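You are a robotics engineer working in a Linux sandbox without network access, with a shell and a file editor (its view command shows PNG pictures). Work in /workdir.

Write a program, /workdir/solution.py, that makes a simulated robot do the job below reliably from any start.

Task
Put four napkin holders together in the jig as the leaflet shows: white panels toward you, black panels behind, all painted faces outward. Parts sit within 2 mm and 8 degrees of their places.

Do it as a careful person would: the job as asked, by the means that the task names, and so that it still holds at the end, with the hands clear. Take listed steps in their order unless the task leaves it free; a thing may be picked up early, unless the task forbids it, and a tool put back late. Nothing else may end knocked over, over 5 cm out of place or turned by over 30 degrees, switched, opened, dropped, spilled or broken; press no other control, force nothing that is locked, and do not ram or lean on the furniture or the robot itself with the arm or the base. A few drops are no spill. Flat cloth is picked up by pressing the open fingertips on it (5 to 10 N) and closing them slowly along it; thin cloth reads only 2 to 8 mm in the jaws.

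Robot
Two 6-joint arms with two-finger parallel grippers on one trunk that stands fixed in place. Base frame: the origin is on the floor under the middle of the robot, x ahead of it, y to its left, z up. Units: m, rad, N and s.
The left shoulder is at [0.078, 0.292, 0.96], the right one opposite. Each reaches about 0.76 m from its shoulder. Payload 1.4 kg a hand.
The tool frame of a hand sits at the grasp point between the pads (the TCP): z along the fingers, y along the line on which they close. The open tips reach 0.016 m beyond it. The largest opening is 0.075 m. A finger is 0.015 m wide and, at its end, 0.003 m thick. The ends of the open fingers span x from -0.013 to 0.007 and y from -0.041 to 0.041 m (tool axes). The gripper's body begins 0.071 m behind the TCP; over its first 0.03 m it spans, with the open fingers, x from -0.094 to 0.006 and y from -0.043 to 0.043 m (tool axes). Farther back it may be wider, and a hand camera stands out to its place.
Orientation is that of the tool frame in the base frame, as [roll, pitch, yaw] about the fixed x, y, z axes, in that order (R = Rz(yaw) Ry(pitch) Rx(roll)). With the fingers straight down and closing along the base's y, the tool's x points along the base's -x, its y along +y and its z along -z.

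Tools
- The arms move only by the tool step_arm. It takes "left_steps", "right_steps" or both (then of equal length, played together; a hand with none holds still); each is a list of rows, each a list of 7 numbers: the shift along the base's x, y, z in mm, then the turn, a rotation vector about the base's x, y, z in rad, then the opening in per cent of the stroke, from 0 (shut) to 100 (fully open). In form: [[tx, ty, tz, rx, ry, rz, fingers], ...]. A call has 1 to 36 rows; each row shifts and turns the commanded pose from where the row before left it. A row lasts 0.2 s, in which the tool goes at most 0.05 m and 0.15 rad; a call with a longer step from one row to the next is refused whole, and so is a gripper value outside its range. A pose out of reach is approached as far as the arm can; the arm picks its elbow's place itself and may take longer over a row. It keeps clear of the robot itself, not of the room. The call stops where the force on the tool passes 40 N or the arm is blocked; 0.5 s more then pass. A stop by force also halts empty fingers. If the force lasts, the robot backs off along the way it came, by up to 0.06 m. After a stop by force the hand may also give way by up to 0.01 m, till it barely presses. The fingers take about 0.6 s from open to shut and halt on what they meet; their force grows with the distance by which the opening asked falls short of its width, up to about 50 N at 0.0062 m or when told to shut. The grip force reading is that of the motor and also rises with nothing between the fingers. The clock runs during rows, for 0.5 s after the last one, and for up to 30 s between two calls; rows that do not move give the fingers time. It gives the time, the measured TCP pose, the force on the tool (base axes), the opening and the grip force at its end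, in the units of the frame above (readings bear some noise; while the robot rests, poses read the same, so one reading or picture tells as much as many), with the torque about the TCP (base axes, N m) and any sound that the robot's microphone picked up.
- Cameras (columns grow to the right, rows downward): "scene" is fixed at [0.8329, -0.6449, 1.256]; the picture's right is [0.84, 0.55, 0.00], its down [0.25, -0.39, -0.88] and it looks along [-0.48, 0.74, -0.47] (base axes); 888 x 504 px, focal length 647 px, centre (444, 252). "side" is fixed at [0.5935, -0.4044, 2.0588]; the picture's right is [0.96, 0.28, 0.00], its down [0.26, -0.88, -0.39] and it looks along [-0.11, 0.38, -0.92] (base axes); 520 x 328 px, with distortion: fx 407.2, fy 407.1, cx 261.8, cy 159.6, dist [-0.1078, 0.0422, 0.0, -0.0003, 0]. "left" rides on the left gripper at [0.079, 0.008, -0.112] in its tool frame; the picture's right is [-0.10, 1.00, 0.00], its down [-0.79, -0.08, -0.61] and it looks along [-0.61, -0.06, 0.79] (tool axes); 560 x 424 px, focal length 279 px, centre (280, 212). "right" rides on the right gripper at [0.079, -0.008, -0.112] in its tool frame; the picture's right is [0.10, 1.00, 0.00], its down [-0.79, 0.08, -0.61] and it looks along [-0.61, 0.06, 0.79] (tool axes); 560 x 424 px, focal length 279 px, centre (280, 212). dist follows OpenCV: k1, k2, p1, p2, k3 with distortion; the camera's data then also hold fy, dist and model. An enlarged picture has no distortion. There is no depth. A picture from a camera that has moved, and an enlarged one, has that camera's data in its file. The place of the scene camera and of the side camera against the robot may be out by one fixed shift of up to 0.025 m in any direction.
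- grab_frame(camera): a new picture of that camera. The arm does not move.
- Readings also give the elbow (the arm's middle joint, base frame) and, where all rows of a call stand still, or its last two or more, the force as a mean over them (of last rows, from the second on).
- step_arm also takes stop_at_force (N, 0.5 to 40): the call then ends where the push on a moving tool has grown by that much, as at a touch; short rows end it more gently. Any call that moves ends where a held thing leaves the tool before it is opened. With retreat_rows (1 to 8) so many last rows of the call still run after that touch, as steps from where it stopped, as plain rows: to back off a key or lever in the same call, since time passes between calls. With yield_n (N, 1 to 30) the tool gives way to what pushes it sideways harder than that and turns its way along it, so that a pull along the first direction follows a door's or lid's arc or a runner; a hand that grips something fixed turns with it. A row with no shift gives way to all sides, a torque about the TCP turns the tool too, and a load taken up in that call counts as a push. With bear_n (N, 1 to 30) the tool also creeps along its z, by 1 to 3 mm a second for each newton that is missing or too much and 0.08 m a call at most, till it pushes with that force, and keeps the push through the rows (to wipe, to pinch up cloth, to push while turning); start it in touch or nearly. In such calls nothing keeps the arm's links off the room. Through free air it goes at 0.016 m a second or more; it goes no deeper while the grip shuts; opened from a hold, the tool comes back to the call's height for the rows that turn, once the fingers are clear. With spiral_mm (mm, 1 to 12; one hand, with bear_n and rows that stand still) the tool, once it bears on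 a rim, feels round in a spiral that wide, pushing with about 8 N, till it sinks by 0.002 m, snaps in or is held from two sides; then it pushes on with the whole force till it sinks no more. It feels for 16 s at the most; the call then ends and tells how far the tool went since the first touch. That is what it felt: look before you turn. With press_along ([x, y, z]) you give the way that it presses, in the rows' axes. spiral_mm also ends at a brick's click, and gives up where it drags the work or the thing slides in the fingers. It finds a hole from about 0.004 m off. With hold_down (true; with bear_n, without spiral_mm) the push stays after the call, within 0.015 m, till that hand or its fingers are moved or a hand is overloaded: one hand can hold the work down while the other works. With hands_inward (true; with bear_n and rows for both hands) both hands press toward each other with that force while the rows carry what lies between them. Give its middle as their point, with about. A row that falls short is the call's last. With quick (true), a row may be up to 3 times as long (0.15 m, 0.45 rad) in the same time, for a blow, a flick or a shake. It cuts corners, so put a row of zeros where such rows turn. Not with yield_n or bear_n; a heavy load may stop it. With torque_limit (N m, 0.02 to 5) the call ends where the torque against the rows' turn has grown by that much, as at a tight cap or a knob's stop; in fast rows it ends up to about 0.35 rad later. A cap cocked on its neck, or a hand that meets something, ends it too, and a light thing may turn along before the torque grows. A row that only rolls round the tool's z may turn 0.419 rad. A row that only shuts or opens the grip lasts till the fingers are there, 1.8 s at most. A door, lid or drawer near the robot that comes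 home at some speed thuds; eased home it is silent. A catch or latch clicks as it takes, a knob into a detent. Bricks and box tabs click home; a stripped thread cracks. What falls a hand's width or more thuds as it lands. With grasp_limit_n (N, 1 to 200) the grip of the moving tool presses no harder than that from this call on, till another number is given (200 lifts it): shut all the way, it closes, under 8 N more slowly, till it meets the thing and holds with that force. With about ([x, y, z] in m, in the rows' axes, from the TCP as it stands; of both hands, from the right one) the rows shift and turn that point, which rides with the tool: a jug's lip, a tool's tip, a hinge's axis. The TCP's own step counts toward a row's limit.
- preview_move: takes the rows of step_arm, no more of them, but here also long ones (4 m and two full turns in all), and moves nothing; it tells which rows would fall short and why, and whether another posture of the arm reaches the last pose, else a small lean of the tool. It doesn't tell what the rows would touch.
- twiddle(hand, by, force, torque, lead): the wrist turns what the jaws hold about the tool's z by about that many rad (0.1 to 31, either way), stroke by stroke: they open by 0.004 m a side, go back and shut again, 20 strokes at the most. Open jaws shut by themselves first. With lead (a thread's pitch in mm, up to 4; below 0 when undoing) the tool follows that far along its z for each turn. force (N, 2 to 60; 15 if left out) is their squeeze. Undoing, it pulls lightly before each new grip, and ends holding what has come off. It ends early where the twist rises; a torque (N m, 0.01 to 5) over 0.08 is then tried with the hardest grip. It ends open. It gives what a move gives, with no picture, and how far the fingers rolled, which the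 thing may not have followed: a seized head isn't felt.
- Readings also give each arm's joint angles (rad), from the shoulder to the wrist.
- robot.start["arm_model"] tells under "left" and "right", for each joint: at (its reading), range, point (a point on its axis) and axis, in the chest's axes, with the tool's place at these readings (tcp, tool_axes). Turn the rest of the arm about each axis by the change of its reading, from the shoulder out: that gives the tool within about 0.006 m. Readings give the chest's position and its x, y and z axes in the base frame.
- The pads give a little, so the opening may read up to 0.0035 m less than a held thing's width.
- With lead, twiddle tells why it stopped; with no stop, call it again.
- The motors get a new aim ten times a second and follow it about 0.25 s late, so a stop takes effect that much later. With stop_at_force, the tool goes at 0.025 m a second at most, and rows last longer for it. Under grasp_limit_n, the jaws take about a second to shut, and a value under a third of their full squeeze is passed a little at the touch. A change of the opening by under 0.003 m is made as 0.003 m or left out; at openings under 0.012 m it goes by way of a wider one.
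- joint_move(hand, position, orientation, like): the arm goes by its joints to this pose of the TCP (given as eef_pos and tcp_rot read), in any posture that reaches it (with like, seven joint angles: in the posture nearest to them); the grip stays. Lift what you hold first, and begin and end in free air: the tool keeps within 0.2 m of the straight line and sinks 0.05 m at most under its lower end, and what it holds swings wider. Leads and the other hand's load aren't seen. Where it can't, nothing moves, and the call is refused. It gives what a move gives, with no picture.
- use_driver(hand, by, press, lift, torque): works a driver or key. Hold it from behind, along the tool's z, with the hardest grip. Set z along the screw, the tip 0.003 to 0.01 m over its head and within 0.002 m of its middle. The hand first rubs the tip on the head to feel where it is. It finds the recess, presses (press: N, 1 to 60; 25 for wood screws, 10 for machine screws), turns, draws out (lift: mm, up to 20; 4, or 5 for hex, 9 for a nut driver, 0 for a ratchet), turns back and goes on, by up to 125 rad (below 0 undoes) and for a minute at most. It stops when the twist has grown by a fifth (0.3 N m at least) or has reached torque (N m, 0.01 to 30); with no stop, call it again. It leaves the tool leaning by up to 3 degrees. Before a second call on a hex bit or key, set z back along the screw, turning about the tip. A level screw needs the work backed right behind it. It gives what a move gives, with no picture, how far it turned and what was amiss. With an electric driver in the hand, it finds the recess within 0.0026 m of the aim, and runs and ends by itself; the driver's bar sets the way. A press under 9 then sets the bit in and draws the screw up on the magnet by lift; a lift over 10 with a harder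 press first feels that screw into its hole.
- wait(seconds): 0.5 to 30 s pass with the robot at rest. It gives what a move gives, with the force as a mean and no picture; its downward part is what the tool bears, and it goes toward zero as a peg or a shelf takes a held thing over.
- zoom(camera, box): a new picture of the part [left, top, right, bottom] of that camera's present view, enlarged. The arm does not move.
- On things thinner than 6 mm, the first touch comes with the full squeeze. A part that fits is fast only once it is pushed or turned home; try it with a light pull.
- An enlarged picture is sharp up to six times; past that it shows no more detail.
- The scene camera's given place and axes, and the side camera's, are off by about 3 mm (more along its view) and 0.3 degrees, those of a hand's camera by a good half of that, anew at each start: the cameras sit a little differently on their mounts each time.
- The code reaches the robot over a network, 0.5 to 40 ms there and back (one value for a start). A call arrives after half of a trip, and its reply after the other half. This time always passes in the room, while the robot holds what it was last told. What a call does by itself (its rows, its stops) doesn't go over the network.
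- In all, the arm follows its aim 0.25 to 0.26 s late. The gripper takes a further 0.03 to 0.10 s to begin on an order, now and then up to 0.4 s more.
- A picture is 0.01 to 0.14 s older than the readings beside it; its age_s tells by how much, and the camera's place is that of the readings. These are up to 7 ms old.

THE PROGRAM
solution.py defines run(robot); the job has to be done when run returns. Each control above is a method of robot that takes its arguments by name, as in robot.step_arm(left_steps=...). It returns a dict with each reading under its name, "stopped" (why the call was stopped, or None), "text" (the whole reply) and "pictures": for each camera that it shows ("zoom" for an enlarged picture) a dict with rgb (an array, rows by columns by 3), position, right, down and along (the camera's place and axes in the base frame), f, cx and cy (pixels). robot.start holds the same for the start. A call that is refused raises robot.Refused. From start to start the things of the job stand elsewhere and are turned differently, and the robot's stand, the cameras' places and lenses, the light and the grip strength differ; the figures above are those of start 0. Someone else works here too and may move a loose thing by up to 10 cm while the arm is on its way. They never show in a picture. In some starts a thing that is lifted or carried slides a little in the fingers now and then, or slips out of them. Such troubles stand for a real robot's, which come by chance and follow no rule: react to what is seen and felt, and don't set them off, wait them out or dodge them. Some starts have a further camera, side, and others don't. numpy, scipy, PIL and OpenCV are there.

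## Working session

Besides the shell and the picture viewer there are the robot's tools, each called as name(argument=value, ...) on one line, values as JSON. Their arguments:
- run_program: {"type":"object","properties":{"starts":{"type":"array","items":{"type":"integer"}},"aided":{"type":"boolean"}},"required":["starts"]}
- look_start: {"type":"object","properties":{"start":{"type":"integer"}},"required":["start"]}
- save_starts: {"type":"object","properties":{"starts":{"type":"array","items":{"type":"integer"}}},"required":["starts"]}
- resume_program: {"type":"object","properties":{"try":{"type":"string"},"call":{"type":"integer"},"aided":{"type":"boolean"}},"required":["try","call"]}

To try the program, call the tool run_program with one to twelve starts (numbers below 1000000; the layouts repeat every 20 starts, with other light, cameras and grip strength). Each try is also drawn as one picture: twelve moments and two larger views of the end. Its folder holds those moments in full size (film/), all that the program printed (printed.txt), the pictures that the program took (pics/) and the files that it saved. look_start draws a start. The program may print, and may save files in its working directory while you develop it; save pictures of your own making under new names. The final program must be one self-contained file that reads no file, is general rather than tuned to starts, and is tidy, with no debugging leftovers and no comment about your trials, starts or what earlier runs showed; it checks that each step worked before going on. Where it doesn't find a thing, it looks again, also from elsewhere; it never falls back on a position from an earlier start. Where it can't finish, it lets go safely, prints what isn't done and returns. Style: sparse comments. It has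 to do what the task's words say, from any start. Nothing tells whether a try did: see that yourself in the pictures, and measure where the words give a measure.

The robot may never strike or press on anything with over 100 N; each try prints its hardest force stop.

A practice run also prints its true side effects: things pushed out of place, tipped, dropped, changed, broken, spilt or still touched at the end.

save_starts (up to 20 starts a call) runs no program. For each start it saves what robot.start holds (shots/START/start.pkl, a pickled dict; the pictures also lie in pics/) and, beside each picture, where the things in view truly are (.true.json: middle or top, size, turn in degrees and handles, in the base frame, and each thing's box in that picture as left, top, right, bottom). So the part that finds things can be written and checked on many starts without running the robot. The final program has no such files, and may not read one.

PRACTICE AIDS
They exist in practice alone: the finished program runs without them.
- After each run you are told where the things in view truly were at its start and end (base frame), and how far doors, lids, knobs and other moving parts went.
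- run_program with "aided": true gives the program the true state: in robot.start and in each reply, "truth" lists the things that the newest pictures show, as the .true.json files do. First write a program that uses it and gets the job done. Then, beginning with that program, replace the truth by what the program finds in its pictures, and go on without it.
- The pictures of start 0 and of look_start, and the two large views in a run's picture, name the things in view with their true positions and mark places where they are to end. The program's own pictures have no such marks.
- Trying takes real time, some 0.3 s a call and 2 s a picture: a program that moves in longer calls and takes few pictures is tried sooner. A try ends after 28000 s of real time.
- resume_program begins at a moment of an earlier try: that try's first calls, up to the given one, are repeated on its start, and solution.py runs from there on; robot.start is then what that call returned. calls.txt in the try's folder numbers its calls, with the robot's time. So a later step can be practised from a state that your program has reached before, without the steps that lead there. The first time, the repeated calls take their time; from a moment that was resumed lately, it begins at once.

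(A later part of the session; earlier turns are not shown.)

View /workdir/v/m.png

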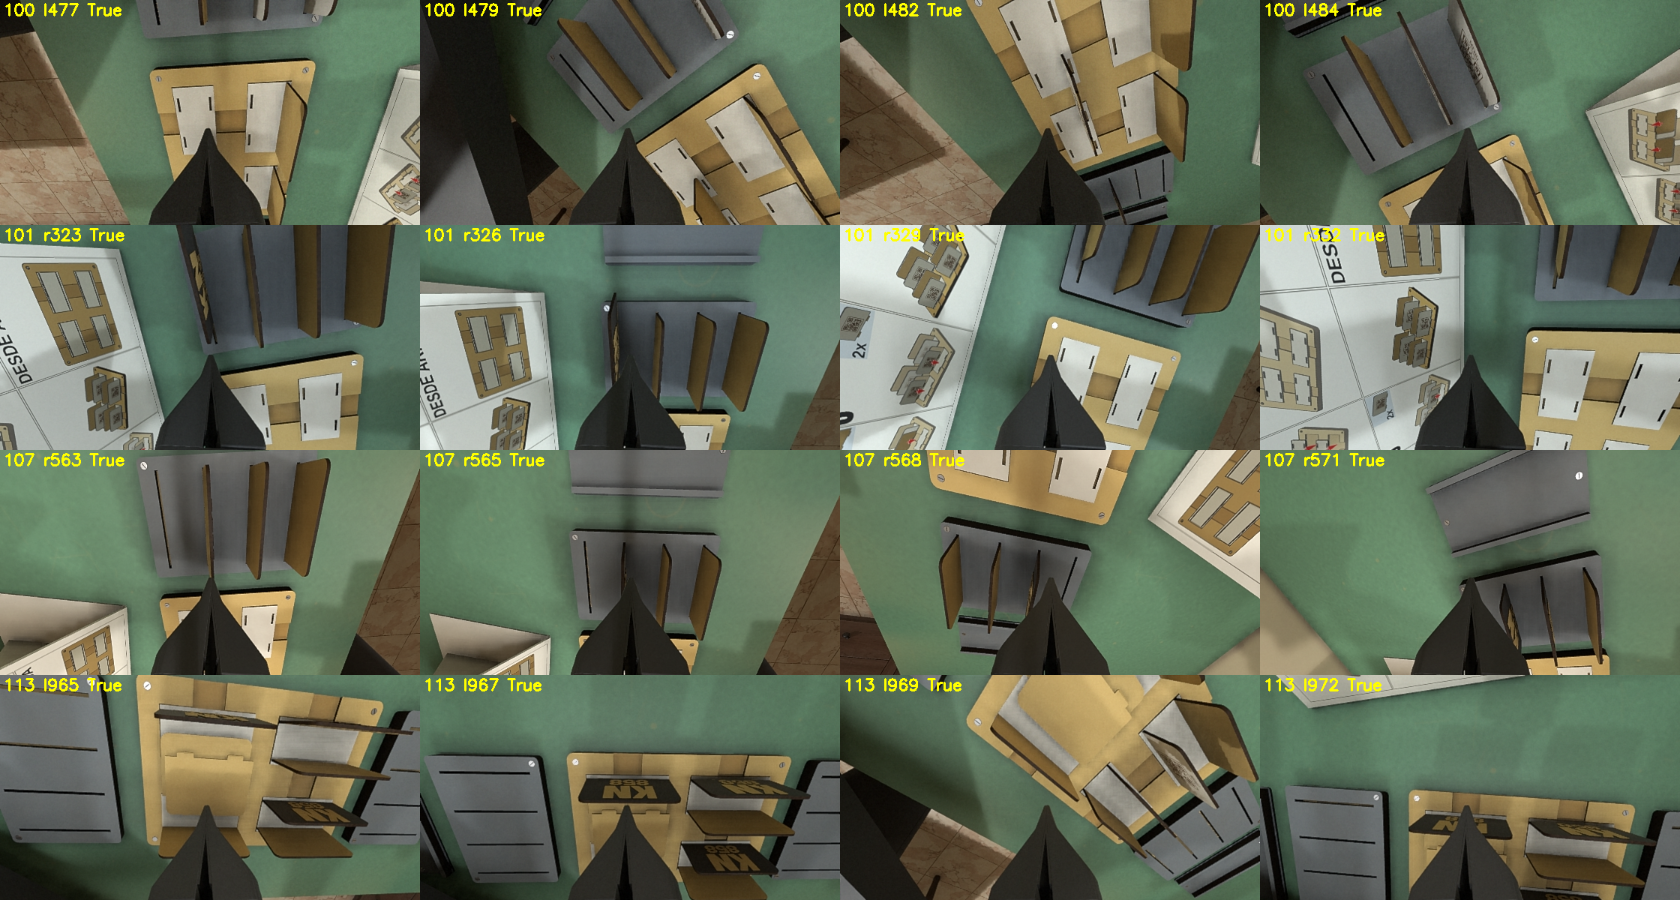

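```bash
cd /workdir && cat parts/a_head.py parts/b_shapes.py
```

```text
"""Assemble four napkin holders in their jig.

Everything is planned in the station frame: origin on the table under the jig's middle,
x along the panels, y away from the robot, z up.
"""
import contextlib
import functools
import itertools
import math

import cv2
import numpy as np
from scipy.ndimage import gaussian_filter1d, maximum_filter, maximum_filter1d, uniform_filter
from scipy.sparse.csgraph import dijkstra
from scipy.spatial import ConvexHull
from scipy.spatial.transform import Rotation

MM = 0.001
DEG = math.pi / 180
inv = np.linalg.inv
norm = np.linalg.norm
random = np.random.default_rng(0)


class Setback(Exception):
    """A step did not work out."""


# ---------------------------------------------------------------- poses

def pose(position=(0, 0, 0), turn=(0, 0, 0)):
    T = np.eye(4)
    T[:3, :3] = Rotation.from_rotvec(turn).as_matrix()
    T[:3, 3] = position
    return T


def shift(x=0.0, y=0.0, z=0.0):
    T = np.zeros(np.broadcast(x, y, z).shape + (4, 4)) + np.eye(4)
    T[..., 0, 3], T[..., 1, 3], T[..., 2, 3] = x, y, z
    return T


def rot(axis, angle):
    i, j = {"x": (1, 2), "y": (2, 0), "z": (0, 1)}[axis]
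    T = np.zeros(np.shape(angle) + (4, 4)) + np.eye(4)
    T[..., i, i] = T[..., j, j] = np.cos(angle)
    T[..., j, i], T[..., i, j] = np.sin(angle), -np.sin(angle)
    return T


def carry(T, points):
    if T.ndim == 2:
        return np.asarray(points) @ T[:3, :3].T + T[:3, 3]
    return np.asarray(points) @ T[:, :3, :3].transpose(0, 2, 1) + T[:, None, :3, 3]


def nudged(T, step):
    """T shifted by step[:3] and turned about its own origin by step[3:], in the outer axes."""
    out = pose(T[:3, 3] + step[:3], step[3:])
    out[:3, :3] = out[:3, :3] @ T[:3, :3]
    return out


def gap(A, B):
    """The step that nudges A into B."""
    return np.r_[B[:3, 3] - A[:3, 3], Rotation.from_matrix(B[:3, :3] @ A[:3, :3].T).as_rotvec()]


def amiss(A, B):
    """One length for how far two poses differ."""
    step = gap(A, B)
    return norm(step[:3]) + 0.04 * norm(step[3:])


def spread(shift_mm, turn_deg, frame=np.eye(4)):
    """Covariance of a nudge, from standard deviations along the frame's axes."""
    sigma = np.r_[np.ones(3) * shift_mm * MM, np.ones(3) * turn_deg * DEG]
    axes = np.kron(np.eye(2), frame[:3, :3])
    return axes @ np.diag(sigma ** 2) @ axes.T


def grid(*ticks):
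    """All combinations of the ticks, one array for each."""
    return np.array(np.meshgrid(*ticks, indexing="ij"), float).reshape(len(ticks), -1)

# ---------------------------------------------------------------- shapes

# Colours as they look on a face that is turned up; upright faces are shaded.
GREEN, GREY, CHAR = (92, 142, 102), (112, 112, 117), (30, 27, 24)
WOOD, HOLLOW, RIM = (226, 186, 108), (192, 152, 86), (46, 36, 28)
WHITE, SLOT, PAPER, METAL = (235, 230, 215), (45, 40, 32), (255, 255, 250), (62, 62, 62)
PAINT = {"base": WHITE, "white": (238, 238, 230), "black": (72, 72, 72)}
SHADE = np.float32([0.735, 0.7, 0.63])


class Solid:
    """A convex solid: corners, face planes with their colours, and edges (corner, corner, face, face)."""

    def __init__(self, corners, normals, colours, edges=()):
        self.corners, self.normals, self.offsets = corners, normals, (normals @ corners.T).max(1)
        self.colours, self.edges = np.float32(colours), np.array(edges, int)
        self.low, self.high = corners.min(0), corners.max(0)
        self.marking = (self.high - self.low).min() < 0.1 * MM


class Body:
    def __init__(self, solids, T=None, rides=False):
        self.solids, self.T, self.rides = solids, np.eye(4) if T is None else T, rides
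        self.corners = np.vstack([solid.corners for solid in solids])


def prism(ring, low, high, top, side, bottom=None, frame=np.eye(4), top_ring=None):
    """A solid over an anticlockwise outline, in millimetres."""
    n = len(ring)
    lower, upper = np.c_[ring, np.full(n, low)], np.c_[top_ring or ring, np.full(n, high)]
    run = np.roll(lower, -1, axis=0) - lower
    outward = np.cross(run, upper - lower)
    outward = outward / norm(outward, axis=1)[:, None]
    normals = np.vstack([outward, [0, 0, -1], [0, 0, 1]]) @ frame[:3, :3].T
    edges = []
    for i in np.flatnonzero(norm(run, axis=1) > 2.8):
        j = (i + 1) % n
        edges.append((n + i, n + j, i, n + 1))
        if high - low > 0.5 and not top_ring:
            edges.append((i, j, i, n))
        if high - low > 0.5 and outward[i] @ outward[i - 1] < 0.5:
            edges.append((i, n + i, i, (i - 1) % n))
    return Solid(carry(frame, np.vstack([lower, upper]) * MM), normals, [side] * n + [bottom or side, top], edges)


def oblong(x0, x1, y0, y1, radii=(0, 0, 0, 0)):
    ring = []
    for k, (x, y) in enumerate([(x1, y1), (x0, y1), (x0, y0), (x1, y0)]):
        r, diagonal = radii[k], (k + 0.5) * math.pi / 2
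        cx, cy = x - r * np.sign(math.cos(diagonal)), y - r * np.sign(math.sin(diagonal))
        turns = (k + np.linspace(0, 1, 6 if r else 1)) * math.pi / 2
        ring += [(cx + r * math.cos(a), cy + r * math.sin(a)) for a in turns]
    return ring


def mirrors(ring):
    """An outline and its mirror images in both axes."""
    return [[(sx * x, sy * y) for x, y in ring][::sx * sy] for sx in (1, -1) for sy in (1, -1)]


def hull(*boxes):
    """The convex hull of boxes, each given by its x, y and z values in millimetres."""
    corners = np.vstack([grid(*box).T for box in boxes]) * MM
    shell = ConvexHull(corners)
    normals = np.unique(shell.equations[:, :3].round(6), axis=0)
    return Solid(corners[shell.vertices], normals, [METAL] * len(normals))


def moved(solid, T):
    return Solid(carry(T, solid.corners), solid.normals @ T[:3, :3].T, solid.colours, solid.edges)


def skin(solid, spacing):
    """Points along the edges and face diagonals of a solid."""
    faces = ConvexHull(solid.corners).simplices
    pairs = {tuple(sorted(pair)) for face in faces for pair in itertools.combinations(face, 2)}
    lines = [np.linspace(*solid.corners[[a, b]], 2 + int(norm(solid.corners[a] - solid.corners[b]) / spacing))[1:-1]
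             for a, b in sorted(pairs)]
    return np.vstack([solid.corners] + lines)


def station_solids():
    solids = [prism(oblong(-135, 135, -95, 95, [7] * 4), 0, 12.2, HOLLOW, CHAR)]
    rims = [oblong(-13.5, 13.5, -95, 95), oblong(-47, 47, -20.5, 20.5), *mirrors(oblong(-47, 47, 71.5, 95))[:2],
            *mirrors(oblong(81, 135, 71.5, 95, (7, 0, 0, 0))), *mirrors(oblong(81, 135, -20.5, 20.5))[::2],
            *mirrors(oblong(114.5, 135, -71.5, 71.5))[::2]]
    solids += [prism(ring, 12.2, 16, WOOD, CHAR) for ring in rims]
    solids += [prism(ring, 0, 18.9, GREY, CHAR) for ring in mirrors(oblong(167.5, 292.5, -90, 90, [5] * 4))[::2]]
    solids += [prism(ring, 18.9, 18.92, SLOT, SLOT) for y in (24, 72)
               for ring in mirrors(oblong(179, 281, y - 1.6, y + 1.6))]
    solids += [prism(ring, 0, 3, GREY, CHAR) for ring in mirrors(oblong(330, 420, -85, 85, [3] * 4))[::2]]
    solids += [prism(ring, 3, 14.9, GREY, CHAR) for x in (332, 412) for ring in mirrors(oblong(x, x + 6, -83, 83))[::2]]
    return solids


def base_solids():
    """Origin in the middle of the painted top."""
    slots = [prism(ring, z, z + 0.02, SLOT, SLOT, frame=frame) for z, frame in ((0, np.eye(4)), (5.1, rot("x", math.pi)))
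             for ring in mirrors(oblong(18.85, 37.15, 18.5, 21.5))]
    return [prism(oblong(-50, 50, -25.1, 25.1), -5.1, 0, WHITE, CHAR, WOOD)] + slots


def panel_solids(colour):
    """Origin in the middle of the lower edge, painted face towards -y."""
    upright = rot("x", 90 * DEG)
    tabs = [prism(oblong(x - 9, x + 9, -5.1, 0), -1.45, 1.45, WOOD, WOOD, WOOD, upright) for x in (-28, 28)]
    return [prism(oblong(-50, 50, 0, 68.9, (8, 8, 0, 0)), -1.45, 1.45, PAINT[colour], RIM, WOOD, upright)] + tabs


def leaflet_solids(half_width=210):
    """Origin in the middle of the front foot."""
    sideways = rot("z", 90 * DEG) @ rot("x", 90 * DEG)
    wedge = prism([(0, 0), (193, 0), (134, 265)], -half_width, half_width, GREEN, PAPER, GREEN, sideways)
    wedge.edges = wedge.edges[np.any(wedge.edges[:, 2:] == 2, axis=1)]
    return [wedge]


def fingertip_solids(opening):
    half = opening / MM / 2 + 0.2
    roots, ends = oblong(-23, 6, half + 0.2, half + 6.3), oblong(-5.3, 5.6, half, half + 3.1)
    return [prism(root, -4, 16, METAL, METAL, top_ring=end) for root, end in zip(mirrors(roots)[:2], mirrors(ends))]


@functools.cache
def finger_solids(opening):
    solids = []
    for side in (1, -1):
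        tip, neck, waist, heel, plate = ((xs, side * (opening / MM / 2 + np.array([0, thick])), zs) for xs, thick, zs in [
            ((-6.5, 5.6), 3.2, 16), ((-27, 6.5), 8, -6), ((-47, 7), 24, -24), ((-60, 7), 34, -36),
            ((-93, 7), 34, (-42, -60))])
        solids += [hull(tip, neck), hull(neck, waist), hull(waist, heel, plate)]
    return solids


SHAPES = {"base": base_solids(), "white": panel_solids("white"), "black": panel_solids("black")}
SKINS = {kind: np.vstack([skin(solid, 25 * MM) for solid in solids if not solid.marking]) for kind, solids in SHAPES.items()}
# The middles of the painted and the raw face, z outward.
FACES = {"base": [np.eye(4), shift(z=-0.0055) @ rot("x", math.pi)],
         "white": [shift(0, side * 0.00145, 0.0345) @ rot("x", -side * 90 * DEG) for side in (-1, 1)]}
FACES["black"] = FACES["white"]
PALM = [hull(((-95, 7), (-44, 44), (-60, -101))), hull(((-80, -8), (-36, 36), (-101, -166))),
        hull(((76, 106), (-22, 22), (-112, -144))), hull(((-8, 80), (-16, 16), (-118, -140)))]
LINKS = [hull(((-35, 35), (-48, 48), (-40, 298))),
         hull(((-35, 35), (-40, 40), (-35, 35)), (-85, (-30, 30), (-10, 40)), ((-32, 32), (-36, 36), (220, 284))),
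         hull(((-32, 32), (-40, 40), (-106, -42)), ((-90, 34), (-34, 34), (-32, 32)))]
TRUNK = [hull(((-100, 153), (-390, 390), (-125, -41))), hull(((-35, 35), (-35, 35), (-41, 900))),
         hull(((-90, 90), (-90, 90), (-900, -125))), *(hull(((-5, 125), (y - 65, y + 65), (-41, 45))) for y in (-300, 300))]


def clearance(points, margins, bodies, enough=20 * MM):
    """For each row of points, the least room to the table and the bodies beyond the points' margins."""
    flat, need = points.reshape(-1, 3), np.broadcast_to(margins, points.shape[:2]).ravel()
    room = np.minimum(flat[:, 2] - need, enough)
    x, y, z = np.ascontiguousarray(flat.T)
    reach = np.max(margins) + enough
    for body in bodies:
        corners = carry(body.T, body.corners)
        low, high = corners.min(0) - reach, corners.max(0) + reach
        near = np.flatnonzero((z < high[2]) & (x > low[0]) & (x < high[0]) & (y > low[1]) & (y < high[1]) & (z > low[2]))
        local = carry(inv(body.T), flat[near])
        for solid in body.solids:
            if len(near) and not solid.marking:
                beyond = np.maximum(np.maximum(solid.low - local, local - solid.high), 0)
                outside = np.sqrt(np.einsum("nk,nk->n", beyond, beyond))
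                close = np.flatnonzero(outside < reach)
                distance = (local[close] @ solid.normals.T - solid.offsets).max(1)
                distance = np.where(outside[close] > 0, np.maximum(distance, outside[close]), distance)
                room[near[close]] = np.minimum(room[near[close]], distance - need[near[close]])
    return room.reshape(points.shape[:2]).min(1)
```

```bash
cd /workdir && cat parts/c_vision.py
```

```text
# ---------------------------------------------------------------- fitting shapes to pictures

HUES = np.float32(2.2 * np.eye(3) - 0.5)


class View:
    """A picture, its lens and the camera's pose."""

    def __init__(self, picture):
        self.rgb = np.ascontiguousarray(picture["rgb"][..., :3], np.float32)
        self.size = np.array(self.rgb.shape[1::-1])
        self.f = picture["f"]
        self.centre = np.array([picture["cx"], picture["cy"]]) - 0.5
        axes = np.array([picture[k] for k in ("right", "down", "along")]).T
        self.stated = pose(picture["position"], Rotation.from_matrix(axes).as_rotvec())
        self.T = self.stated
        self.covers = []

    def project(self, points):
        local = (np.asarray(points) - self.T[:3, 3]) @ self.T[:3, :3]
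        depth = local[..., 2]
        return self.centre + self.f * local[..., :2] / np.maximum(depth, 1e-3)[..., None], depth

    def rays(self, pixels):
        flat = (pixels - self.centre) / self.f
        return flat @ self.T[:3, :2].T + self.T[:3, 2]

    def box(self, points, least=100):
        """The part of the picture, in its own proportions, that holds these points."""
        pixels = np.clip(self.project(points)[0], 0, self.size)
        extent = self.size * np.clip((np.ptp(pixels, axis=0) / self.size).max() * 1.15, least / self.size[0], 1)
        corner = np.clip((pixels.min(0) + pixels.max(0) - extent) / 2, 0, self.size - extent)
        return np.r_[corner, corner + extent]

    def holds(self, pixels, margin=0):
        return np.all((pixels >= margin) & (pixels <= self.size - 1 - margin), axis=-1)

    def sample(self, pixels, blur=0.0):
        image = cv2.GaussianBlur(self.rgb, (0, 0), blur) if blur else self.rgb
        return cv2.remap(image, pixels.astype(np.float32), None, cv2.INTER_LINEAR, borderMode=cv2.BORDER_REPLICATE)

    def cast(self, pixels, bodies):
        """Depth, colour and index of the body that each pixel meets first."""
        flat = pixels.reshape(-1, 2)
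        rays = self.rays(flat)
        depth = np.where(rays[:, 2] < 0, self.T[2, 3] / np.maximum(-rays[:, 2], 1e-9), 1e9)
        colour = np.tile(np.float32(GREEN), (len(flat), 1))
        owner = np.full(len(flat), -1)
        for index, body in enumerate(bodies):
            eye = carry(inv(body.T), self.T[:3, 3])
            for solid in body.solids:
                corners, ahead = self.project(carry(body.T, solid.corners))
                if ahead.max() <= 0:
                    continue
                near = np.arange(len(flat))
                if ahead.min() > 1e-3:
                    low, high = corners.min(0), corners.max(0)
                    if np.any(high < -50) or np.any(low > self.size + 50):
                        continue
                    x, y = flat.T
                    near = np.flatnonzero((x >= low[0]) & (x <= high[0]) & (y >= low[1]) & (y <= high[1]))
                normals = body.T[:3, :3] @ solid.normals.T
                slope = rays[near] @ normals
                reach = (solid.offsets - solid.normals @ eye) / np.where(slope == 0, 1e-12, slope)
                entry = np.where(slope < 0, reach, -np.inf)
                first = entry.max(1)
                hit = (first > 0) & (first < depth[near]) & (first <= np.where(slope >= 0, reach, np.inf).min(1))
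                depth[near[hit]] = first[hit]
                light = SHADE + (1 - SHADE) * np.maximum(normals[2, :, None], 0)
                colour[near[hit]] = (light * solid.colours)[entry[hit].argmax(1)]
                owner[near[hit]] = index
        shape = pixels.shape[:-1]
        return depth.reshape(shape), colour.reshape(*shape, 3), owner.reshape(shape)

    def shows(self, points, bodies, slack=1 * MM):
        pixels, depth = self.project(points)
        free = self.cast(pixels, bodies + self.covers)[0] > depth - slack
        return free & self.holds(pixels) & (depth > 0.02)


def outline(view, body, spacing):
    """Points on the edges of a body that face the camera, and the edges' directions."""
    points, tangents = [np.zeros((0, 3))], [np.zeros((0, 3))]
    eye = carry(inv(body.T), view.T[:3, 3])
    for solid in body.solids:
        if not len(solid.edges):
            continue
        facing = solid.normals @ eye > solid.offsets
        edges = solid.edges[facing[solid.edges[:, 2]] | facing[solid.edges[:, 3]]]
        corners = carry(body.T, solid.corners)
        pixels, depth = view.project(corners)
        for a, b in edges[:, :2]:
            length = min(norm(pixels[a] - pixels[b]), 3000)
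            if max(depth[a], depth[b]) > 0.02 and length > 7:
                count = max(1, round(length / spacing))
                share = (np.arange(count) + 0.5) / count
                points.append(corners[a] + share[:, None] * (corners[b] - corners[a]))
                tangents.append(np.tile(corners[b] - corners[a], (count, 1)))
    return np.vstack(points), np.vstack(tangents)


class Edges:
    """Visible edge points of some bodies, with how well the picture matches at each sideways slip."""

    def __init__(self, view, targets, scene, reach, spacing=9):
        self.view = view
        step = max(0.5, reach / 20)
        found = [outline(view, body, spacing) for body in targets]
        points, tangents = (np.vstack(part) for part in zip(*found))
        seen = view.shows(points, scene, 0.4 * MM) & view.holds(view.project(points)[0], 5)
        points, tangents = points[seen], tangents[seen]
        pixels = view.project(points)[0]
        along = view.project(points + 1e-4 * tangents / norm(tangents, axis=1)[:, None])[0] - pixels
        along /= norm(along, axis=1)[:, None] + 1e-12
        across = along[:, ::-1] * [1, -1]

        window = np.hanning(18)[1:-1]
        line = pixels[:, None] + across[:, None] * (np.arange(-8, 9) * step)[:, None]
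        _, colour, owner = view.cast(line, scene + view.covers)
        expected = np.diff(gaussian_filter1d(colour @ HUES, 1.6, axis=1, mode="nearest"), axis=1)
        power = np.einsum("nkc,k->n", expected ** 2, window)
        keep = (power > 150) & np.all(owner < len(scene), axis=1)
        self.points, self.pixels, self.across = points[keep], pixels[keep], across[keep]

        count = int(np.ceil(reach / step))
        self.step, self.slips = step, np.arange(-count, count + 1) * step
        self.match = self.strength = np.zeros((0, len(self.slips)))
        if not keep.any():
            return
        line = self.pixels[:, None] + self.across[:, None] * (np.arange(-8 - count, 9 + count) * step)[:, None]
        sideways = along[keep][:, None] * 2
        profile = view.sample(np.vstack([line - sideways, line, line + sideways]), 1.2 * step)
        profile = np.diff(profile.reshape(3, *line.shape[:2], 3).mean(0) @ HUES, axis=1)
        frames = np.lib.stride_tricks.sliding_window_view(profile, 16, axis=1)
        unit = expected[keep] * window[:, None] / np.sqrt(power[keep])[:, None, None]
        self.strength = np.einsum("nsck,nkc->ns", frames, unit)
        energy = np.einsum("nsck,k->ns", frames ** 2, window)
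        self.match = self.strength / np.sqrt(energy + 12 + 0.02 * power[keep, None])

    def jacobian(self, pivot):
        """Sideways slip of each point, in pixels, for a nudge about the pivot."""
        view = self.view
        depth = view.project(self.points)[1]
        axial = np.einsum("nk,nk->n", self.across, self.pixels - view.centre)
        pull = (view.f * self.across @ view.T[:3, :2].T - axial[:, None] * view.T[:3, 2]) / depth[:, None]
        return np.hstack([pull, np.cross(self.points - pivot, pull)])

    def peaks(self):
        """The best slip of each point and its weight."""
        middle = self.strength[:, 1:-1]
        summit = (middle >= self.strength[:, :-2]) & (middle > self.strength[:, 2:])
        merit = np.where(summit, self.match[:, 1:-1] - 0.2 * (self.slips[1:-1] / self.slips[-1]) ** 2, -1)
        best = merit.argmax(1) + 1
        rows = np.arange(len(best))
        low, top, high = (self.strength[rows, best + k] for k in (-1, 0, 1))
        fine = np.clip(0.5 * (high - low) / np.maximum(2 * top - low - high, 1e-9), -0.5, 0.5)
        weight = np.clip((self.match[rows, best] - 0.4) / 0.4, 0, 1) * summit[rows, best - 1]
        return self.slips[best] + fine * self.step, weight


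def vote(sets, pivot, prior):
    """The nudge within the prior that most edge points agree on."""
    root = np.linalg.cholesky(prior + 1e-14 * np.eye(6))
    J = np.vstack([e.jacobian(pivot) / e.step for e in sets]) @ root
    table = np.vstack([np.clip(e.match, 0, None) ** 2 for e in sets])
    table = np.pad(table, ((0, 0), (1, 1)))
    pick = np.linspace(0, len(J) - 1, min(len(J), 300)).astype(int)
    J, table = np.float32(J[pick]), table[pick]
    _, gains, axes = np.linalg.svd(J / math.sqrt(len(J)), full_matrices=False)
    middles = np.arange(len(J)) * table.shape[1] + table.shape[1] // 2

    def best(tries, width, count):
        wide = np.float32(gaussian_filter1d(maximum_filter1d(table, width, axis=1), width / 3, axis=1))
        slips = np.clip(np.rint(np.float32(tries) @ J.T), -(table.shape[1] // 2), table.shape[1] // 2)
        score = wide.ravel()[slips.astype(np.int32) + middles].mean(1) - 0.002 * (tries ** 2).sum(1)
        return tries[np.argsort(-score)[:count]]

    count = int(np.clip(40 * np.prod(np.maximum(gains, 1)), 1000, 20000))
    tries = best(random.normal(size=(count, 6)) * np.minimum(1.3, gains) @ axes, 5, 60)
    for width in (5, 5, 3, 3, 3, 3, 1, 1, 1):
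        jitter = random.normal(size=(15 * len(tries), 6)) * np.minimum(0.7, 0.25 * (width + 0.5) / gains) @ axes
        tries = best(np.vstack([tries, np.repeat(tries, 15, axis=0) + jitter]), width, 20 + 8 * width)
    return root @ tries[0]


class Fit:
    """Outcome of a fit: how many of the visible edge points agree, and what they pin down."""

    def __init__(self, count=0, total=0, information=None):
        self.count, self.total, self.share, self.information = count, total, count / max(total, 1), information


def fit(views, targets, scene, mover, put, prior, spacing):
    """Align the targets' edges with the pictures by giving the mover, a body or a view, new poses through put."""
    start, sense = mover.T, -1 if mover in views else 1
    sets = [Edges(view, targets, scene, 2, 2 * spacing) for view in views]
    J = np.vstack([e.jacobian(start[:3, 3]) for e in sets])
    if len(J) < 6:
        return Fit()
    doubt = np.percentile(np.sqrt(np.einsum("ni,ij,nj->n", J, prior, J)), 80)
    for scale in (1, 0.3):
        if doubt * scale > (1.5 if scale == 1 else 2.5):
            sets = [Edges(view, targets, scene, np.clip(3 * doubt * scale, 8, 70), 1.3 * spacing) for view in views]
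            if sum(len(e.points) for e in sets) < 6:
                return Fit()
            put(nudged(mover.T, sense * vote(sets, mover.T[:3, 3], prior * scale ** 2)))
    stiffness = inv(prior)
    for reach in (8, 5, 3) if doubt > 6 else (5, 3):
        sets = [Edges(view, targets, scene, reach, spacing) for view in views]
        J = sense * np.vstack([e.jacobian(mover.T[:3, 3]) for e in sets])
        if len(J) < 6:
            return Fit()
        slip, merit = (np.concatenate(part) for part in zip(*(e.peaks() for e in sets)))
        step = np.zeros(6)
        for width in np.geomspace(reach / 2, 0.5, 8):
            weight = merit / (1 + ((slip - J @ step) / width) ** 2) ** 2
            weight /= 0.5 ** 2 + weight.sum() * 0.06 ** 2
            information = J.T @ (J * weight[:, None])
            step = np.linalg.solve(information + stiffness, J.T @ (weight * slip) - stiffness @ gap(start, mover.T))
        put(nudged(mover.T, step))
    good = (abs(slip - J @ step) < np.maximum(1.0, 0.2 * MM * norm(J[:, :3], axis=1))) & (merit > 0.3)
    return Fit(good.sum(), len(good), information)


def fit_body(views, body, scene, prior):
    scene = scene if body in scene else scene + [body]
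    return fit(views, [body], scene, body, lambda T: setattr(body, "T", T), prior, 6)


def fit_camera(view, targets, scene, prior):
    """Correct the camera's pose. What rides with the camera goes along."""
    def put(T):
        for cover in view.covers:
            if cover.rides:
                cover.T = T @ inv(view.T) @ cover.T
        view.T = T

    return fit([view], targets, scene, view, put, prior, 9)
```

```bash
cd /workdir && cat parts/e_cell.py
```

```text
# ---------------------------------------------------------------- finding things

TABLE_HEIGHT, TABLE_EDGE = 0.74, -0.195
FIELD = np.stack(np.meshgrid(np.arange(-0.57, 0.57, 0.003), np.arange(-0.23, 0.3, 0.003), 0.012), -1)[:, :, 0]
RACKS = [(kind, shift(x, y, 0.0115)) for kind, x in (("white", -0.23), ("black", 0.23))
         for y in (-0.072, -0.024, 0.024, 0.072)]


class Part(Body):
    def __init__(self, kind, T, racked=False):
        super().__init__(SHAPES[kind], T)
        self.kind, self.skin = kind, SKINS[kind]
        self.racked, self.seat = racked, None
        self.half = np.array([50, 25, 2.75] if kind == "base" else [50, 34.5, 1.45]) * MM

    @property
    def top(self):
        """The frame of the face that looks up."""
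        return max((self.T @ face for face in FACES[self.kind]), key=lambda T: T[2, 2])

    @property
    def underside(self):
        """Points all over the lower face, in the frame of the top."""
        return grid(np.linspace(-1, 1, 25), np.linspace(-1, 1, 13), -1).T * (self.half * [1, 1, 2] - [1.5 * MM, 1.5 * MM, 0])

    def level(self):
        """The nearest pose in which the faces are level."""
        top = self.top
        return shift(*top[:3, 3]) @ rot("z", math.atan2(top[1, 0], top[0, 0])) @ inv(top) @ self.T


def matches(layers, points, reach, count):
    """Level poses, best first, at which score maps are high on some areas of a pattern and low on others.

    A layer is a map and a function that gives these two areas from the pattern's |x| and |y|.
    """
    pitch = points[0, 1, 0] - points[0, 0, 0]
    x, y = np.meshgrid(*[np.arange(-int(reach / pitch), int(reach / pitch) + 1) * pitch] * 2)
    angles = np.arange(0, math.pi, 5 * DEG)
    merits = np.zeros((len(angles), *points.shape[:2]))
    for merit, c, s in zip(merits, np.cos(angles), np.sin(angles)):
        for score, areas in layers:
            high, low = areas(abs(c * x + s * y), abs(c * y - s * x))
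            kernel = 0.65 * high / high.sum() - 0.35 * low / low.sum()
            merit += cv2.filter2D(np.float32(score), -1, kernel, borderType=cv2.BORDER_CONSTANT)
    for _ in range(count):
        k, row, column = np.unravel_index(merits.argmax(), merits.shape)
        yield shift(*points[row, column]) @ rot("z", angles[k]), merits[k, row, column]
        merits[:, norm(points - points[row, column], axis=2) < 0.04] = -1


def framed(half_length, half_width, band):
    def areas(x, y):
        beyond = np.maximum(x - half_length, y - half_width)
        return beyond < 0, (beyond >= 0) & (beyond < band)
    return areas


def bare_table(x, y):
    covered = (y < 0.092) & ((x < 0.135) | (abs(x - 0.23) < 0.063) | (abs(x - 0.375) < 0.045))
    return (x < 0.47) & (y < 0.15) & ~covered, covered


def tone(rgb):
    """Colour features in which shade counts for less than hue."""
    r, g, b = np.moveaxis(np.log(np.asarray(rgb) + 10.0), -1, 0)
    return np.stack([r - g, b - g, 0.5 * g], -1)


def likeness(seen, expected, colour):
    """From -1 where a pixel looks as expected to 1 where it has this colour."""
    seen, expected, colour = tone(seen), tone(expected), tone(colour)
    contrast = ((colour - expected) ** 2).sum(-1)
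    score = (((seen - expected) ** 2).sum(-1) - ((seen - colour) ** 2).sum(-1)) / (contrast + 1e-6)
    return np.clip(1.5 * score, -1, 1) * (contrast > 0.04)


def balanced(view):
    """The picture, scaled so that the table has its usual green."""
    pixels = view.rgb[::4, ::4].reshape(-1, 3)
    green = pixels[(pixels[:, 1] > 1.2 * pixels[:, 0]) & (pixels[:, 1] > 1.12 * pixels[:, 2]) & (pixels[:, 1] > 40)]
    return GREEN / np.percentile(green, 60, axis=0) if len(green) > 100 else np.ones(3)


def streaks(image):
    """For each of twelve bearings, how plainly a straight edge runs through each pixel."""
    x, y = np.meshgrid(*[np.arange(-12, 13)] * 2)
    shade, strength = np.log(image + 15), []
    for bearing in np.arange(12) * 15 * DEG:
        c, s = math.cos(bearing), math.sin(bearing)
        kernel = (c * y - s * x) * np.exp(-((c * y - s * x) / 1.6) ** 2 - ((c * x + s * y) / 9) ** 2)
        strength.append(norm(cv2.filter2D(shade, -1, kernel / kernel[kernel > 0].sum()), axis=2))
    strength = np.array(strength)
    return np.clip(strength / 0.2 - 0.8, 0, 1) * (strength > 0.8 * strength.max(0))


class Traces:
    """The edges in a picture that the known things do not account for."""
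    MOOT = 0.25

    def __init__(self, view, scene):
        pixels = np.stack(np.meshgrid(*(np.arange(n, dtype=float) for n in view.size)), -1)
        self.view = view
        self.depth, colour, owner = view.cast(pixels, scene + view.covers)
        beyond = view.T[1, 3] + self.depth * view.rays(pixels)[..., 1] < TABLE_EDGE - 0.02
        foreign = maximum_filter((owner == 1) | (owner >= len(scene)) | beyond, 9)
        moot = maximum_filter(streaks(colour) > 0.3, (1, 7, 7)) | foreign
        fresh = np.float32(streaks(view.rgb) * ~moot)
        self.maps = {width: np.maximum(uniform_filter(maximum_filter(fresh, (1, width, width)), (1, width // 2, width // 2)),
                                       self.MOOT * moot) for width in (19, 11, 5)}

    def match(self, corners, width):
        """How well the picture bears out each of these outlines; zero where it tells nothing."""
        share = (np.arange(6)[:, None] + 0.5) / 6
        pixels, depth = self.view.project(corners)
        points = np.float32(np.concatenate([pixels, depth[..., None]], -1))
        sides = np.roll(points, -1, axis=1) - points
        bearing = np.rint(np.arctan2(sides[..., 1], sides[..., 0]) / (15 * DEG)).astype(int)[..., None] % 12
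        (a, b), (c, d) = np.moveaxis(sides[:, :2, :2], 0, -1)
        broad = np.minimum(abs(a * d - b * c) / (a * a + b * b + c * c + d * d + 1) / 0.15, 1)
        points = points[:, :, None] + share * sides[:, :, None]
        column, row = np.moveaxis(np.clip(points[..., :2], 0, self.view.size - 1).astype(int), -1, 0)
        shown = self.view.holds(points[..., :2]) & (points[..., 2] < self.depth[row, column] + 4 * MM)
        return broad * np.mean(shown * (self.maps[width][bearing, row, column] - self.MOOT), axis=(1, 2))


def outlines(traces, half, spots):
    """Poses, best first, of a rectangle with these half sides that lies or leans near the spots and fits the traces."""
    corners = np.array([(1, 1, 0), (-1, 1, 0), (-1, -1, 0), (1, -1, 0)]) * half

    def merit(poses, width):
        points = carry(poses, corners)
        return sum(trace.match(points, width) for trace in traces) + 30 * np.minimum(points[..., 2].min(1) + 2 * MM, 0)

    poses = []
    for batch in np.array_split(spots, len(spots) // 20000):
        heading, spin = random.uniform(-math.pi, math.pi, (2, len(batch)))
        tries = rot("z", heading) @ rot("x", random.uniform(0, 1.25, len(batch)) ** 2)
        tries = tries @ rot("z", np.where(random.uniform(size=len(batch)) < 0.5, 0, spin))
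        tries[:, :3, 3] = batch - carry(tries, corners)[..., 2].min(1, keepdims=True) * [0, 0, 1]
        poses.append(tries[np.argsort(-merit(tries, 19))[:60]])
    poses = np.vstack(poses)
    for width, count in ((19, 400), (11, 150), (5, 60)):
        for _ in range(6):
            steps = random.normal(size=(len(poses), 24, 6)) * random.uniform(size=(len(poses), 24, 1)) * width
            steps[:, 0] = 0
            tries = np.repeat(poses, 24, axis=0)
            tries[:, :3, 3] += steps[..., :3].reshape(-1, 3) * 0.4 * MM
            tries[:, :3, :3] = Rotation.from_rotvec(steps[..., 3:].reshape(-1, 3) * 0.6 * DEG).as_matrix() @ tries[:, :3, :3]
            merits = merit(tries, width).reshape(-1, 24)
            poses = tries[np.arange(len(poses)) * 24 + merits.argmax(1)]
        poses = poses[np.argsort(-merits.max(1))[:count]]
    poses = poses[merit(poses, 5) > 0.35]
    while len(poses):
        yield poses[0]
        same = (norm((poses - poses[0])[:, :3, 3], axis=1) < 0.01) & (abs(poses[:, :3, 2] @ poses[0, :3, 2]) > 0.97)
        poses = poses[~same]


def looks_right(part, views, scene):
    """Whether the pictures show paint and raw board on those faces of a part that should have them."""
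    votes = [np.zeros(0, bool)]
    for view, (face, raw) in itertools.product(views, zip(FACES[part.kind], (False, True))):
        points = carry(part.T @ face, grid(np.linspace(-0.85, 0.85, 12), np.linspace(-0.8, 0.8, 8), 0).T * part.half)
        points = points[view.shows(points, scene + [part])]
        sight = (view.T - part.T @ face)[:3, 3]
        if len(points) > 20 and (part.T @ face)[:3, 2] @ sight > 0.25 * norm(sight):
            r, _, b = (view.sample(view.project(points)[0][None])[0] * balanced(view)).T
            votes.append(np.full(len(points), (np.mean(r + 8 > 1.55 * (b + 8)) > 0.7) == raw))
    votes = np.concatenate(votes)
    return len(votes) > 0 and votes.mean() > 0.7


class Cell:
    """The robot, and all that is known of what stands before it."""

    def __init__(self, robot):
        self.robot, self.rig = robot, None
        self.chest = shift(*robot.start["chest position"])
        self.unseen = np.ones(FIELD.shape[:2])
        self.station = Body(station_solids())
        self.leaflet = Body(leaflet_solids(330), shift(y=0.11))
        self.arms = left, right = Arm(self, "left"), Arm(self, "right")
        left.other, right.other = right, left
        self.parts = [Part(kind, T, racked=True) for kind, T in RACKS]

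    def note(self, reply):
        for arm in self.arms:
            before = arm.q
            arm.read(reply)
            if self.rig:
                self.rig.moved(arm, arm.q - before)
        self.sync()
        for arm in self.arms:
            if arm.load and arm.opening < max(1 * MM, arm.width - 8 * MM):
                part, arm.load = arm.load, None
                self.lose(part)

    def forget(self, part):
        """Count a part as missing, most likely near where it last was."""
        self.parts.remove(part)
        self.unseen = 0.1 + np.exp(-(norm(FIELD[..., :2] - part.T[:2, 3], axis=2) / 0.1) ** 2) * 5

    def lose(self, part):
        self.forget(part)
        raise Setback(f"a {part.kind} part is no longer where it was")

    def wait(self, seconds):
        self.note(self.robot.wait(seconds=seconds))

    def sync(self):
        for arm in self.arms:
            if arm.load:
                arm.load.T = arm.tool @ inv(arm.grasp)

    def shoot(self, camera, box=None):
        if box is None:
            return View(self.robot.grab_frame(camera=camera)["pictures"][camera])
        return View(self.robot.zoom(camera=camera, box=[float(x) for x in box])["pictures"]["zoom"])

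    def scene(self, *without):
        held = [arm.load for arm in self.arms]
        return [self.station, self.leaflet] + [part for part in self.parts if part not in held + list(without)]

    def trunk(self):
        return Body(TRUNK, self.rig.floor() @ self.chest)

    def obstacles(self, arm, *without):
        load = [arm.other.load] if arm.other.load and arm.other.load not in without else []
        return self.scene(*without) + [self.trunk()] + arm.other.bodies() + load

    def spot_station(self, view, doubt):
        """The station's pose in the robot's base frame, if this picture shows it."""
        points = np.stack(np.meshgrid(np.arange(0.1, 1.0, 0.005), np.arange(-0.8, 0.8, 0.005), TABLE_HEIGHT + 0.014), -1)
        points, view.T = points[:, :, 0], view.stated
        pixels, depth = view.project(points)
        r, g, b = np.moveaxis(view.sample(pixels) * balanced(view), -1, 0)
        wood = (r > 1.05 * g) & (g > 0.7 * r) & (b < 0.65 * r) & (r > 90)
        shown = view.holds(pixels) & (depth > 0)
        layers = [(np.where(wood, 1, -1) * shown, framed(0.135, 0.095, 0.03)),
                  (np.where((g > 1.15 * r) & (g > 1.1 * b), 1.5, -1.5) * shown, bare_table)]
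        for T, _ in matches(layers, points, 0.5, 4):
            T = T @ shift(z=-0.014) @ rot("z", 0 if T[:2, 1] @ T[:2, 3] > 0 else math.pi)
            view.T = inv(T) @ view.stated
            whole = Body(self.station.solids + [moved(solid, part.T) for part in self.parts for solid in part.solids])
            for prior in (doubt, spread(3, 1)):
                result = fit_body([view], whole, [], prior)
            found = T @ whole.T
            if result.share > 0.45 and result.count > 120:
                return shift(*found[:2, 3], TABLE_HEIGHT) @ rot("z", math.atan2(found[1, 0], found[0, 0]))
        return None

    def find_station(self):
        station = self.spot_station(View(self.robot.start["pictures"]["scene"]), spread(12, (0.4, 0.4, 2)))
        rough = station is None
        for swing in (0, -0.5, 0.5):
            for arm in self.arms:
                if station is None:
                    arm.sweep(arm.rest * [0, 1, 1, 1, 1, 1] + [swing, 0.2, -0.2, -0.3, 0, 0])
                    station = self.spot_station(self.shoot(arm.side), spread(10, 3))
        if station is None:
            raise Setback("the jig is not to be seen")
        self.rig = Rig(station, rough)

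    def scene_view(self):
        view = self.shoot("scene")
        view.T = self.rig.floor() @ view.stated
        view.covers = [body for arm in self.arms for body in arm.bodies()] + [self.trunk()]
        view.placed = fit_camera(view, [self.station], self.scene(), spread(14, 0.4)).share > 0.45
        return view

    def find_leaflet(self, views):
        x, y, yaw = grid(np.arange(-0.16, 0.17, 0.01), np.arange(0.09, 0.33, 0.008), np.arange(-24, 25, 3) * DEG)
        tries = shift(x, y) @ rot("z", yaw)
        along, up = grid(np.linspace(-0.2, 0.2, 9), [0.03, 0.1, 0.2, 0.35, 0.6])
        face = np.c_[along, up * 0.134, up * 0.265]
        beside = np.vstack([face[abs(along) > 0.19] * [1.1, 1, 1], face[up < 0.05] * [1, 0, 0] - [0, 0.01, 0]])
        merit = 0
        for view in views:
            pixels = np.stack(np.meshgrid(*(np.arange(0, n, 4.0) for n in view.size)), -1)
            score = likeness(view.sample(pixels) * balanced(view), GREEN, WHITE) * (view.cast(pixels, view.covers)[2] < 0)
            for points, sign in ((face, 1), (beside, -1)):
                pixels, depth = view.project(carry(tries, points))
                column, row = np.moveaxis(np.clip(pixels, 0, view.size - 4).astype(int) // 4, -1, 0)
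                merit += sign * (score[row, column] * view.holds(pixels) * (depth > 0)).mean(1)
        scene, most = [body for body in self.scene() if body is not self.leaflet], 30
        for T in (tries[np.argmax(merit)], self.leaflet.T):
            leaflet = Body(leaflet_solids(), T)
            result = fit_body(views, leaflet, scene, spread((12, 6, 0.5), (0.2, 0.2, 2)))
            if result.share > 0.4 and result.count > most:
                self.leaflet, most = leaflet, result.count

    def loose(self, kind=None):
        return [part for part in self.scene()[2:] if not part.seat and kind in (None, part.kind)]

    def refit(self, part, views, priors, others=()):
        """Correct a part's pose from pictures: True if it is there, False if it is gone, None if it is hidden.

        Wider priors are tried only where the first fit is poor, and other poses to start from where all fail.
        """
        before, held, best = part.T, [arm.load for arm in self.arms if arm.load], None
        scene = self.scene() + held
        # An empty pocket has the outline of a lying base.
        least, count = 0.6 if part.kind == "base" and part not in held else 0.45, 20
        for prior in priors:
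            part.T = before
            result = fit_body(views, part, scene, prior)
            if result.share > least and result.count > count:
                best, least, count = part.T, result.share + 0.1, result.count
                if result.share > 0.65:
                    break
        for part.T in others if best is None else ():
            other = fit_body(views, part, scene, priors[-1])
            if other.share > 0.6 and other.count > count:
                best, count = part.T, other.count
                if other.share > 0.85:
                    break
        part.T = before if best is None else best
        return True if best is not None else False if result.total > 30 and result.share < 0.33 else None

    def ground(self, part, view):
        """One picture tells distance poorly: slide a lying part along the line of sight till it rests on something."""
        if part.top[2, 2] > math.cos(1.5 * DEG):
            part.T = part.level()
        sight = (part.top - view.T)[:3, 3]
        if part.top[2, 2] < 0.8 or sight[2] > -0.2 * norm(sight):
            return
        slides = np.arange(5, -5, -0.25)[:, None] * MM * sight / sight[2]
        touching = clearance(carry(part.top, part.underside) + slides[:, None], 0, self.scene(part)) < 0.1 * MM
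        if touching.any() and not touching[0]:
            before, part.T = part.T, shift(*slides[touching.argmax()]) @ part.T
            if not self.refit(part, [view], [spread((2, 2, 0.1), (0.1, 0.1, 2))]):
                part.T = before

    def missing(self):
        return [kind for kind in SHAPES if sum(part.kind == kind for part in self.parts) < 4]

    def try_lying(self, view, kind, face, T):
        """The part of this kind that lies with this face up about where the picture shows T, if there is one."""
        ray = np.r_[(T - view.T)[:3, 3] / (T - view.T)[2, 3], 0, 0, 0]
        best, most = None, 55
        for turn in [0] if kind == "base" else [0, math.pi]:
            for height in np.arange(0.003, 0.04, 0.001):
                part = Part(kind, nudged(T, ray * (height - T[2, 3])) @ rot("z", turn) @ inv(face))
                if clearance(carry(part.T, part.skin)[None], 0, self.scene()[:1] + self.loose("base"))[0] > -0.5 * MM:
                    break
            fit_body([view], part, self.scene(), spread((4, 4, 1), (8, 8, 4), T) + np.outer(ray, ray) * (6 * MM) ** 2)
            result = fit_body([view], part, self.scene(), spread(2, 4))
            known = clearance((part.T @ face)[None, None, :3, 3], 0, self.parts)[0] < 2 * MM
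            if result.share > (0.7 if kind == "base" else 0.6) and result.count > most and not known:
                best, most = part, result.count
        return best

    def discover(self, view):
        """Update the loose parts from this picture; returns where it shows the table well."""
        for part in self.loose():
            if not part.racked and self.refit(part, [view], [spread(2, 2), spread(5, 5)]) is False:
                self.parts.remove(part)
        pixels, depth = view.project(FIELD)
        _, expected, owner = view.cast(pixels, self.scene() + view.covers)
        visible = view.holds(pixels) & (depth > 0) & (owner < len(self.scene())) & (owner != 1)
        seen = view.sample(pixels) * balanced(view)
        for kind in self.missing():
            areas = framed(0.05, 0.025 if kind == "base" else 0.035, 0.012)
            for face, colour in zip(FACES[kind], (PAINT[kind], WOOD)):
                for T, merit in matches([(likeness(seen, expected, colour) * visible, areas)], FIELD, 0.081, 5):
                    if merit < 0.33 or kind not in self.missing():
                        break
                    self.parts += filter(None, [self.try_lying(view, kind, face, T)])
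        for part in self.loose():
            if not part.racked and view.shows(part.top[None, :3, 3], self.scene())[0]:
                self.ground(part, view)
        return cv2.erode(np.uint8(visible), np.ones((17, 17))) > 0

    def rummage(self, views, around, haunts):
        """Seek the missing parts by their outlines, however they lie or lean, and in the haunts that they may slide into."""
        scene = self.scene()
        traces = [Traces(view, scene) for view in views]
        spots = around * [1, 1, 0] + random.uniform((-1, -1, 0), 1, (200000, 3)) ** [1, 1, 3] * [0.13, 0.13, 0.09]
        for kind in self.missing():
            part, best, most = Part(kind, np.eye(4)), None, 50
            middle = FACES[kind][0] @ shift(z=-part.half[2])
            flips, turns = grid((0, math.pi), [0] if kind == "base" else (0, math.pi))
            ways = rot("x", flips) @ rot("z", turns) @ inv(middle)
            tries = [T @ way for T in itertools.islice(outlines(traces, part.half, spots), 5) for way in ways]

            def plausible():
                known = clearance((part.T @ middle)[None, None, :3, 3], 0, self.parts)[0] < 2 * MM
                return not known and looks_right(part, views, scene)

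            for part.T in tries + [T for owner, T in haunts if owner == kind]:
                if plausible():
                    for prior in (spread(3, 4), spread(1, 1.5)):
                        result = fit_body(views, part, scene, prior)
                    free = clearance(carry(part.T, part.skin)[None], 0, scene[1:])[0]
                    log("   CAND", six(part.T), "%.2f %d %.1f" % (result.share, result.count, free / MM))
                    if free > -5 * MM and result.share > 0.62 and result.count * result.share > most and plausible():
                        best, most = part.T, result.count * result.share
            if best is not None:
                self.parts.append(Part(kind, best))

    def nearest_arms(self, point):
        return sorted(self.arms, key=lambda arm: norm((self.rig.floor() @ arm.root)[:2, 3] - point[:2]) + bool(arm.load))

    def search(self, haunts):
        """Look over the table for the missing parts, first where they are most likely."""
        views = []
        for turn in np.arange(14) * 2.4:
            worth = cv2.GaussianBlur(self.unseen * (FIELD[..., 1] < 0.2), (0, 0), 20, borderType=cv2.BORDER_CONSTANT)
            spot = FIELD[np.unravel_index(worth.argmax(), worth.shape)]
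            self.unseen *= np.where(norm(FIELD - spot, axis=2) < 0.08, 0.5, 1)
            facing = (rot("z", turn) @ rot("x", 0.3 * (turn > 0)))[:3, 2]
            for arm in self.nearest_arms(spot):
                with contextlib.suppress(Setback):
                    arm.other.park()
                    view = arm.face([spot * [1, 1, 0] + [0, 0, 0.04]], span=(0.23, 0.3), facing=facing)
                    self.unseen *= np.where(self.discover(view), 0.2, 1)
                    views += [view] if view.placed else []
                    break
            if self.missing() and len(views) > 1:
                self.rummage(views[-3:], spot, haunts)
            if not self.missing():
                return
        raise Setback(f"a {self.missing()[0]} part is not to be found")

    def survey(self):
        """Find the jig and the leaflet, and teach each hand's camera where it is."""
        self.find_station()
        views = [view for view in [self.scene_view()] if view.placed]
        if views:
            self.find_leaflet(views)
        for arm in self.nearest_arms(np.zeros(3))[::-1]:
            for attempt in range(4):
                arm.other.park()
                view = arm.face([[0, 0, 0.04]], span=(0.3, 0.36))
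                if view.placed and not arm.calibrated:
                    self.discover(view)
                    arm.calibrate()
                    view = arm.locate()
                if view.placed and (arm.calibrated or attempt > 1):
                    break
            else:
                raise Setback(f"the {arm.side} hand's camera does not make out the jig")
            views.append(view)
            self.find_leaflet(views)
            self.unseen *= np.where(self.discover(view), 0.2, 1)
```

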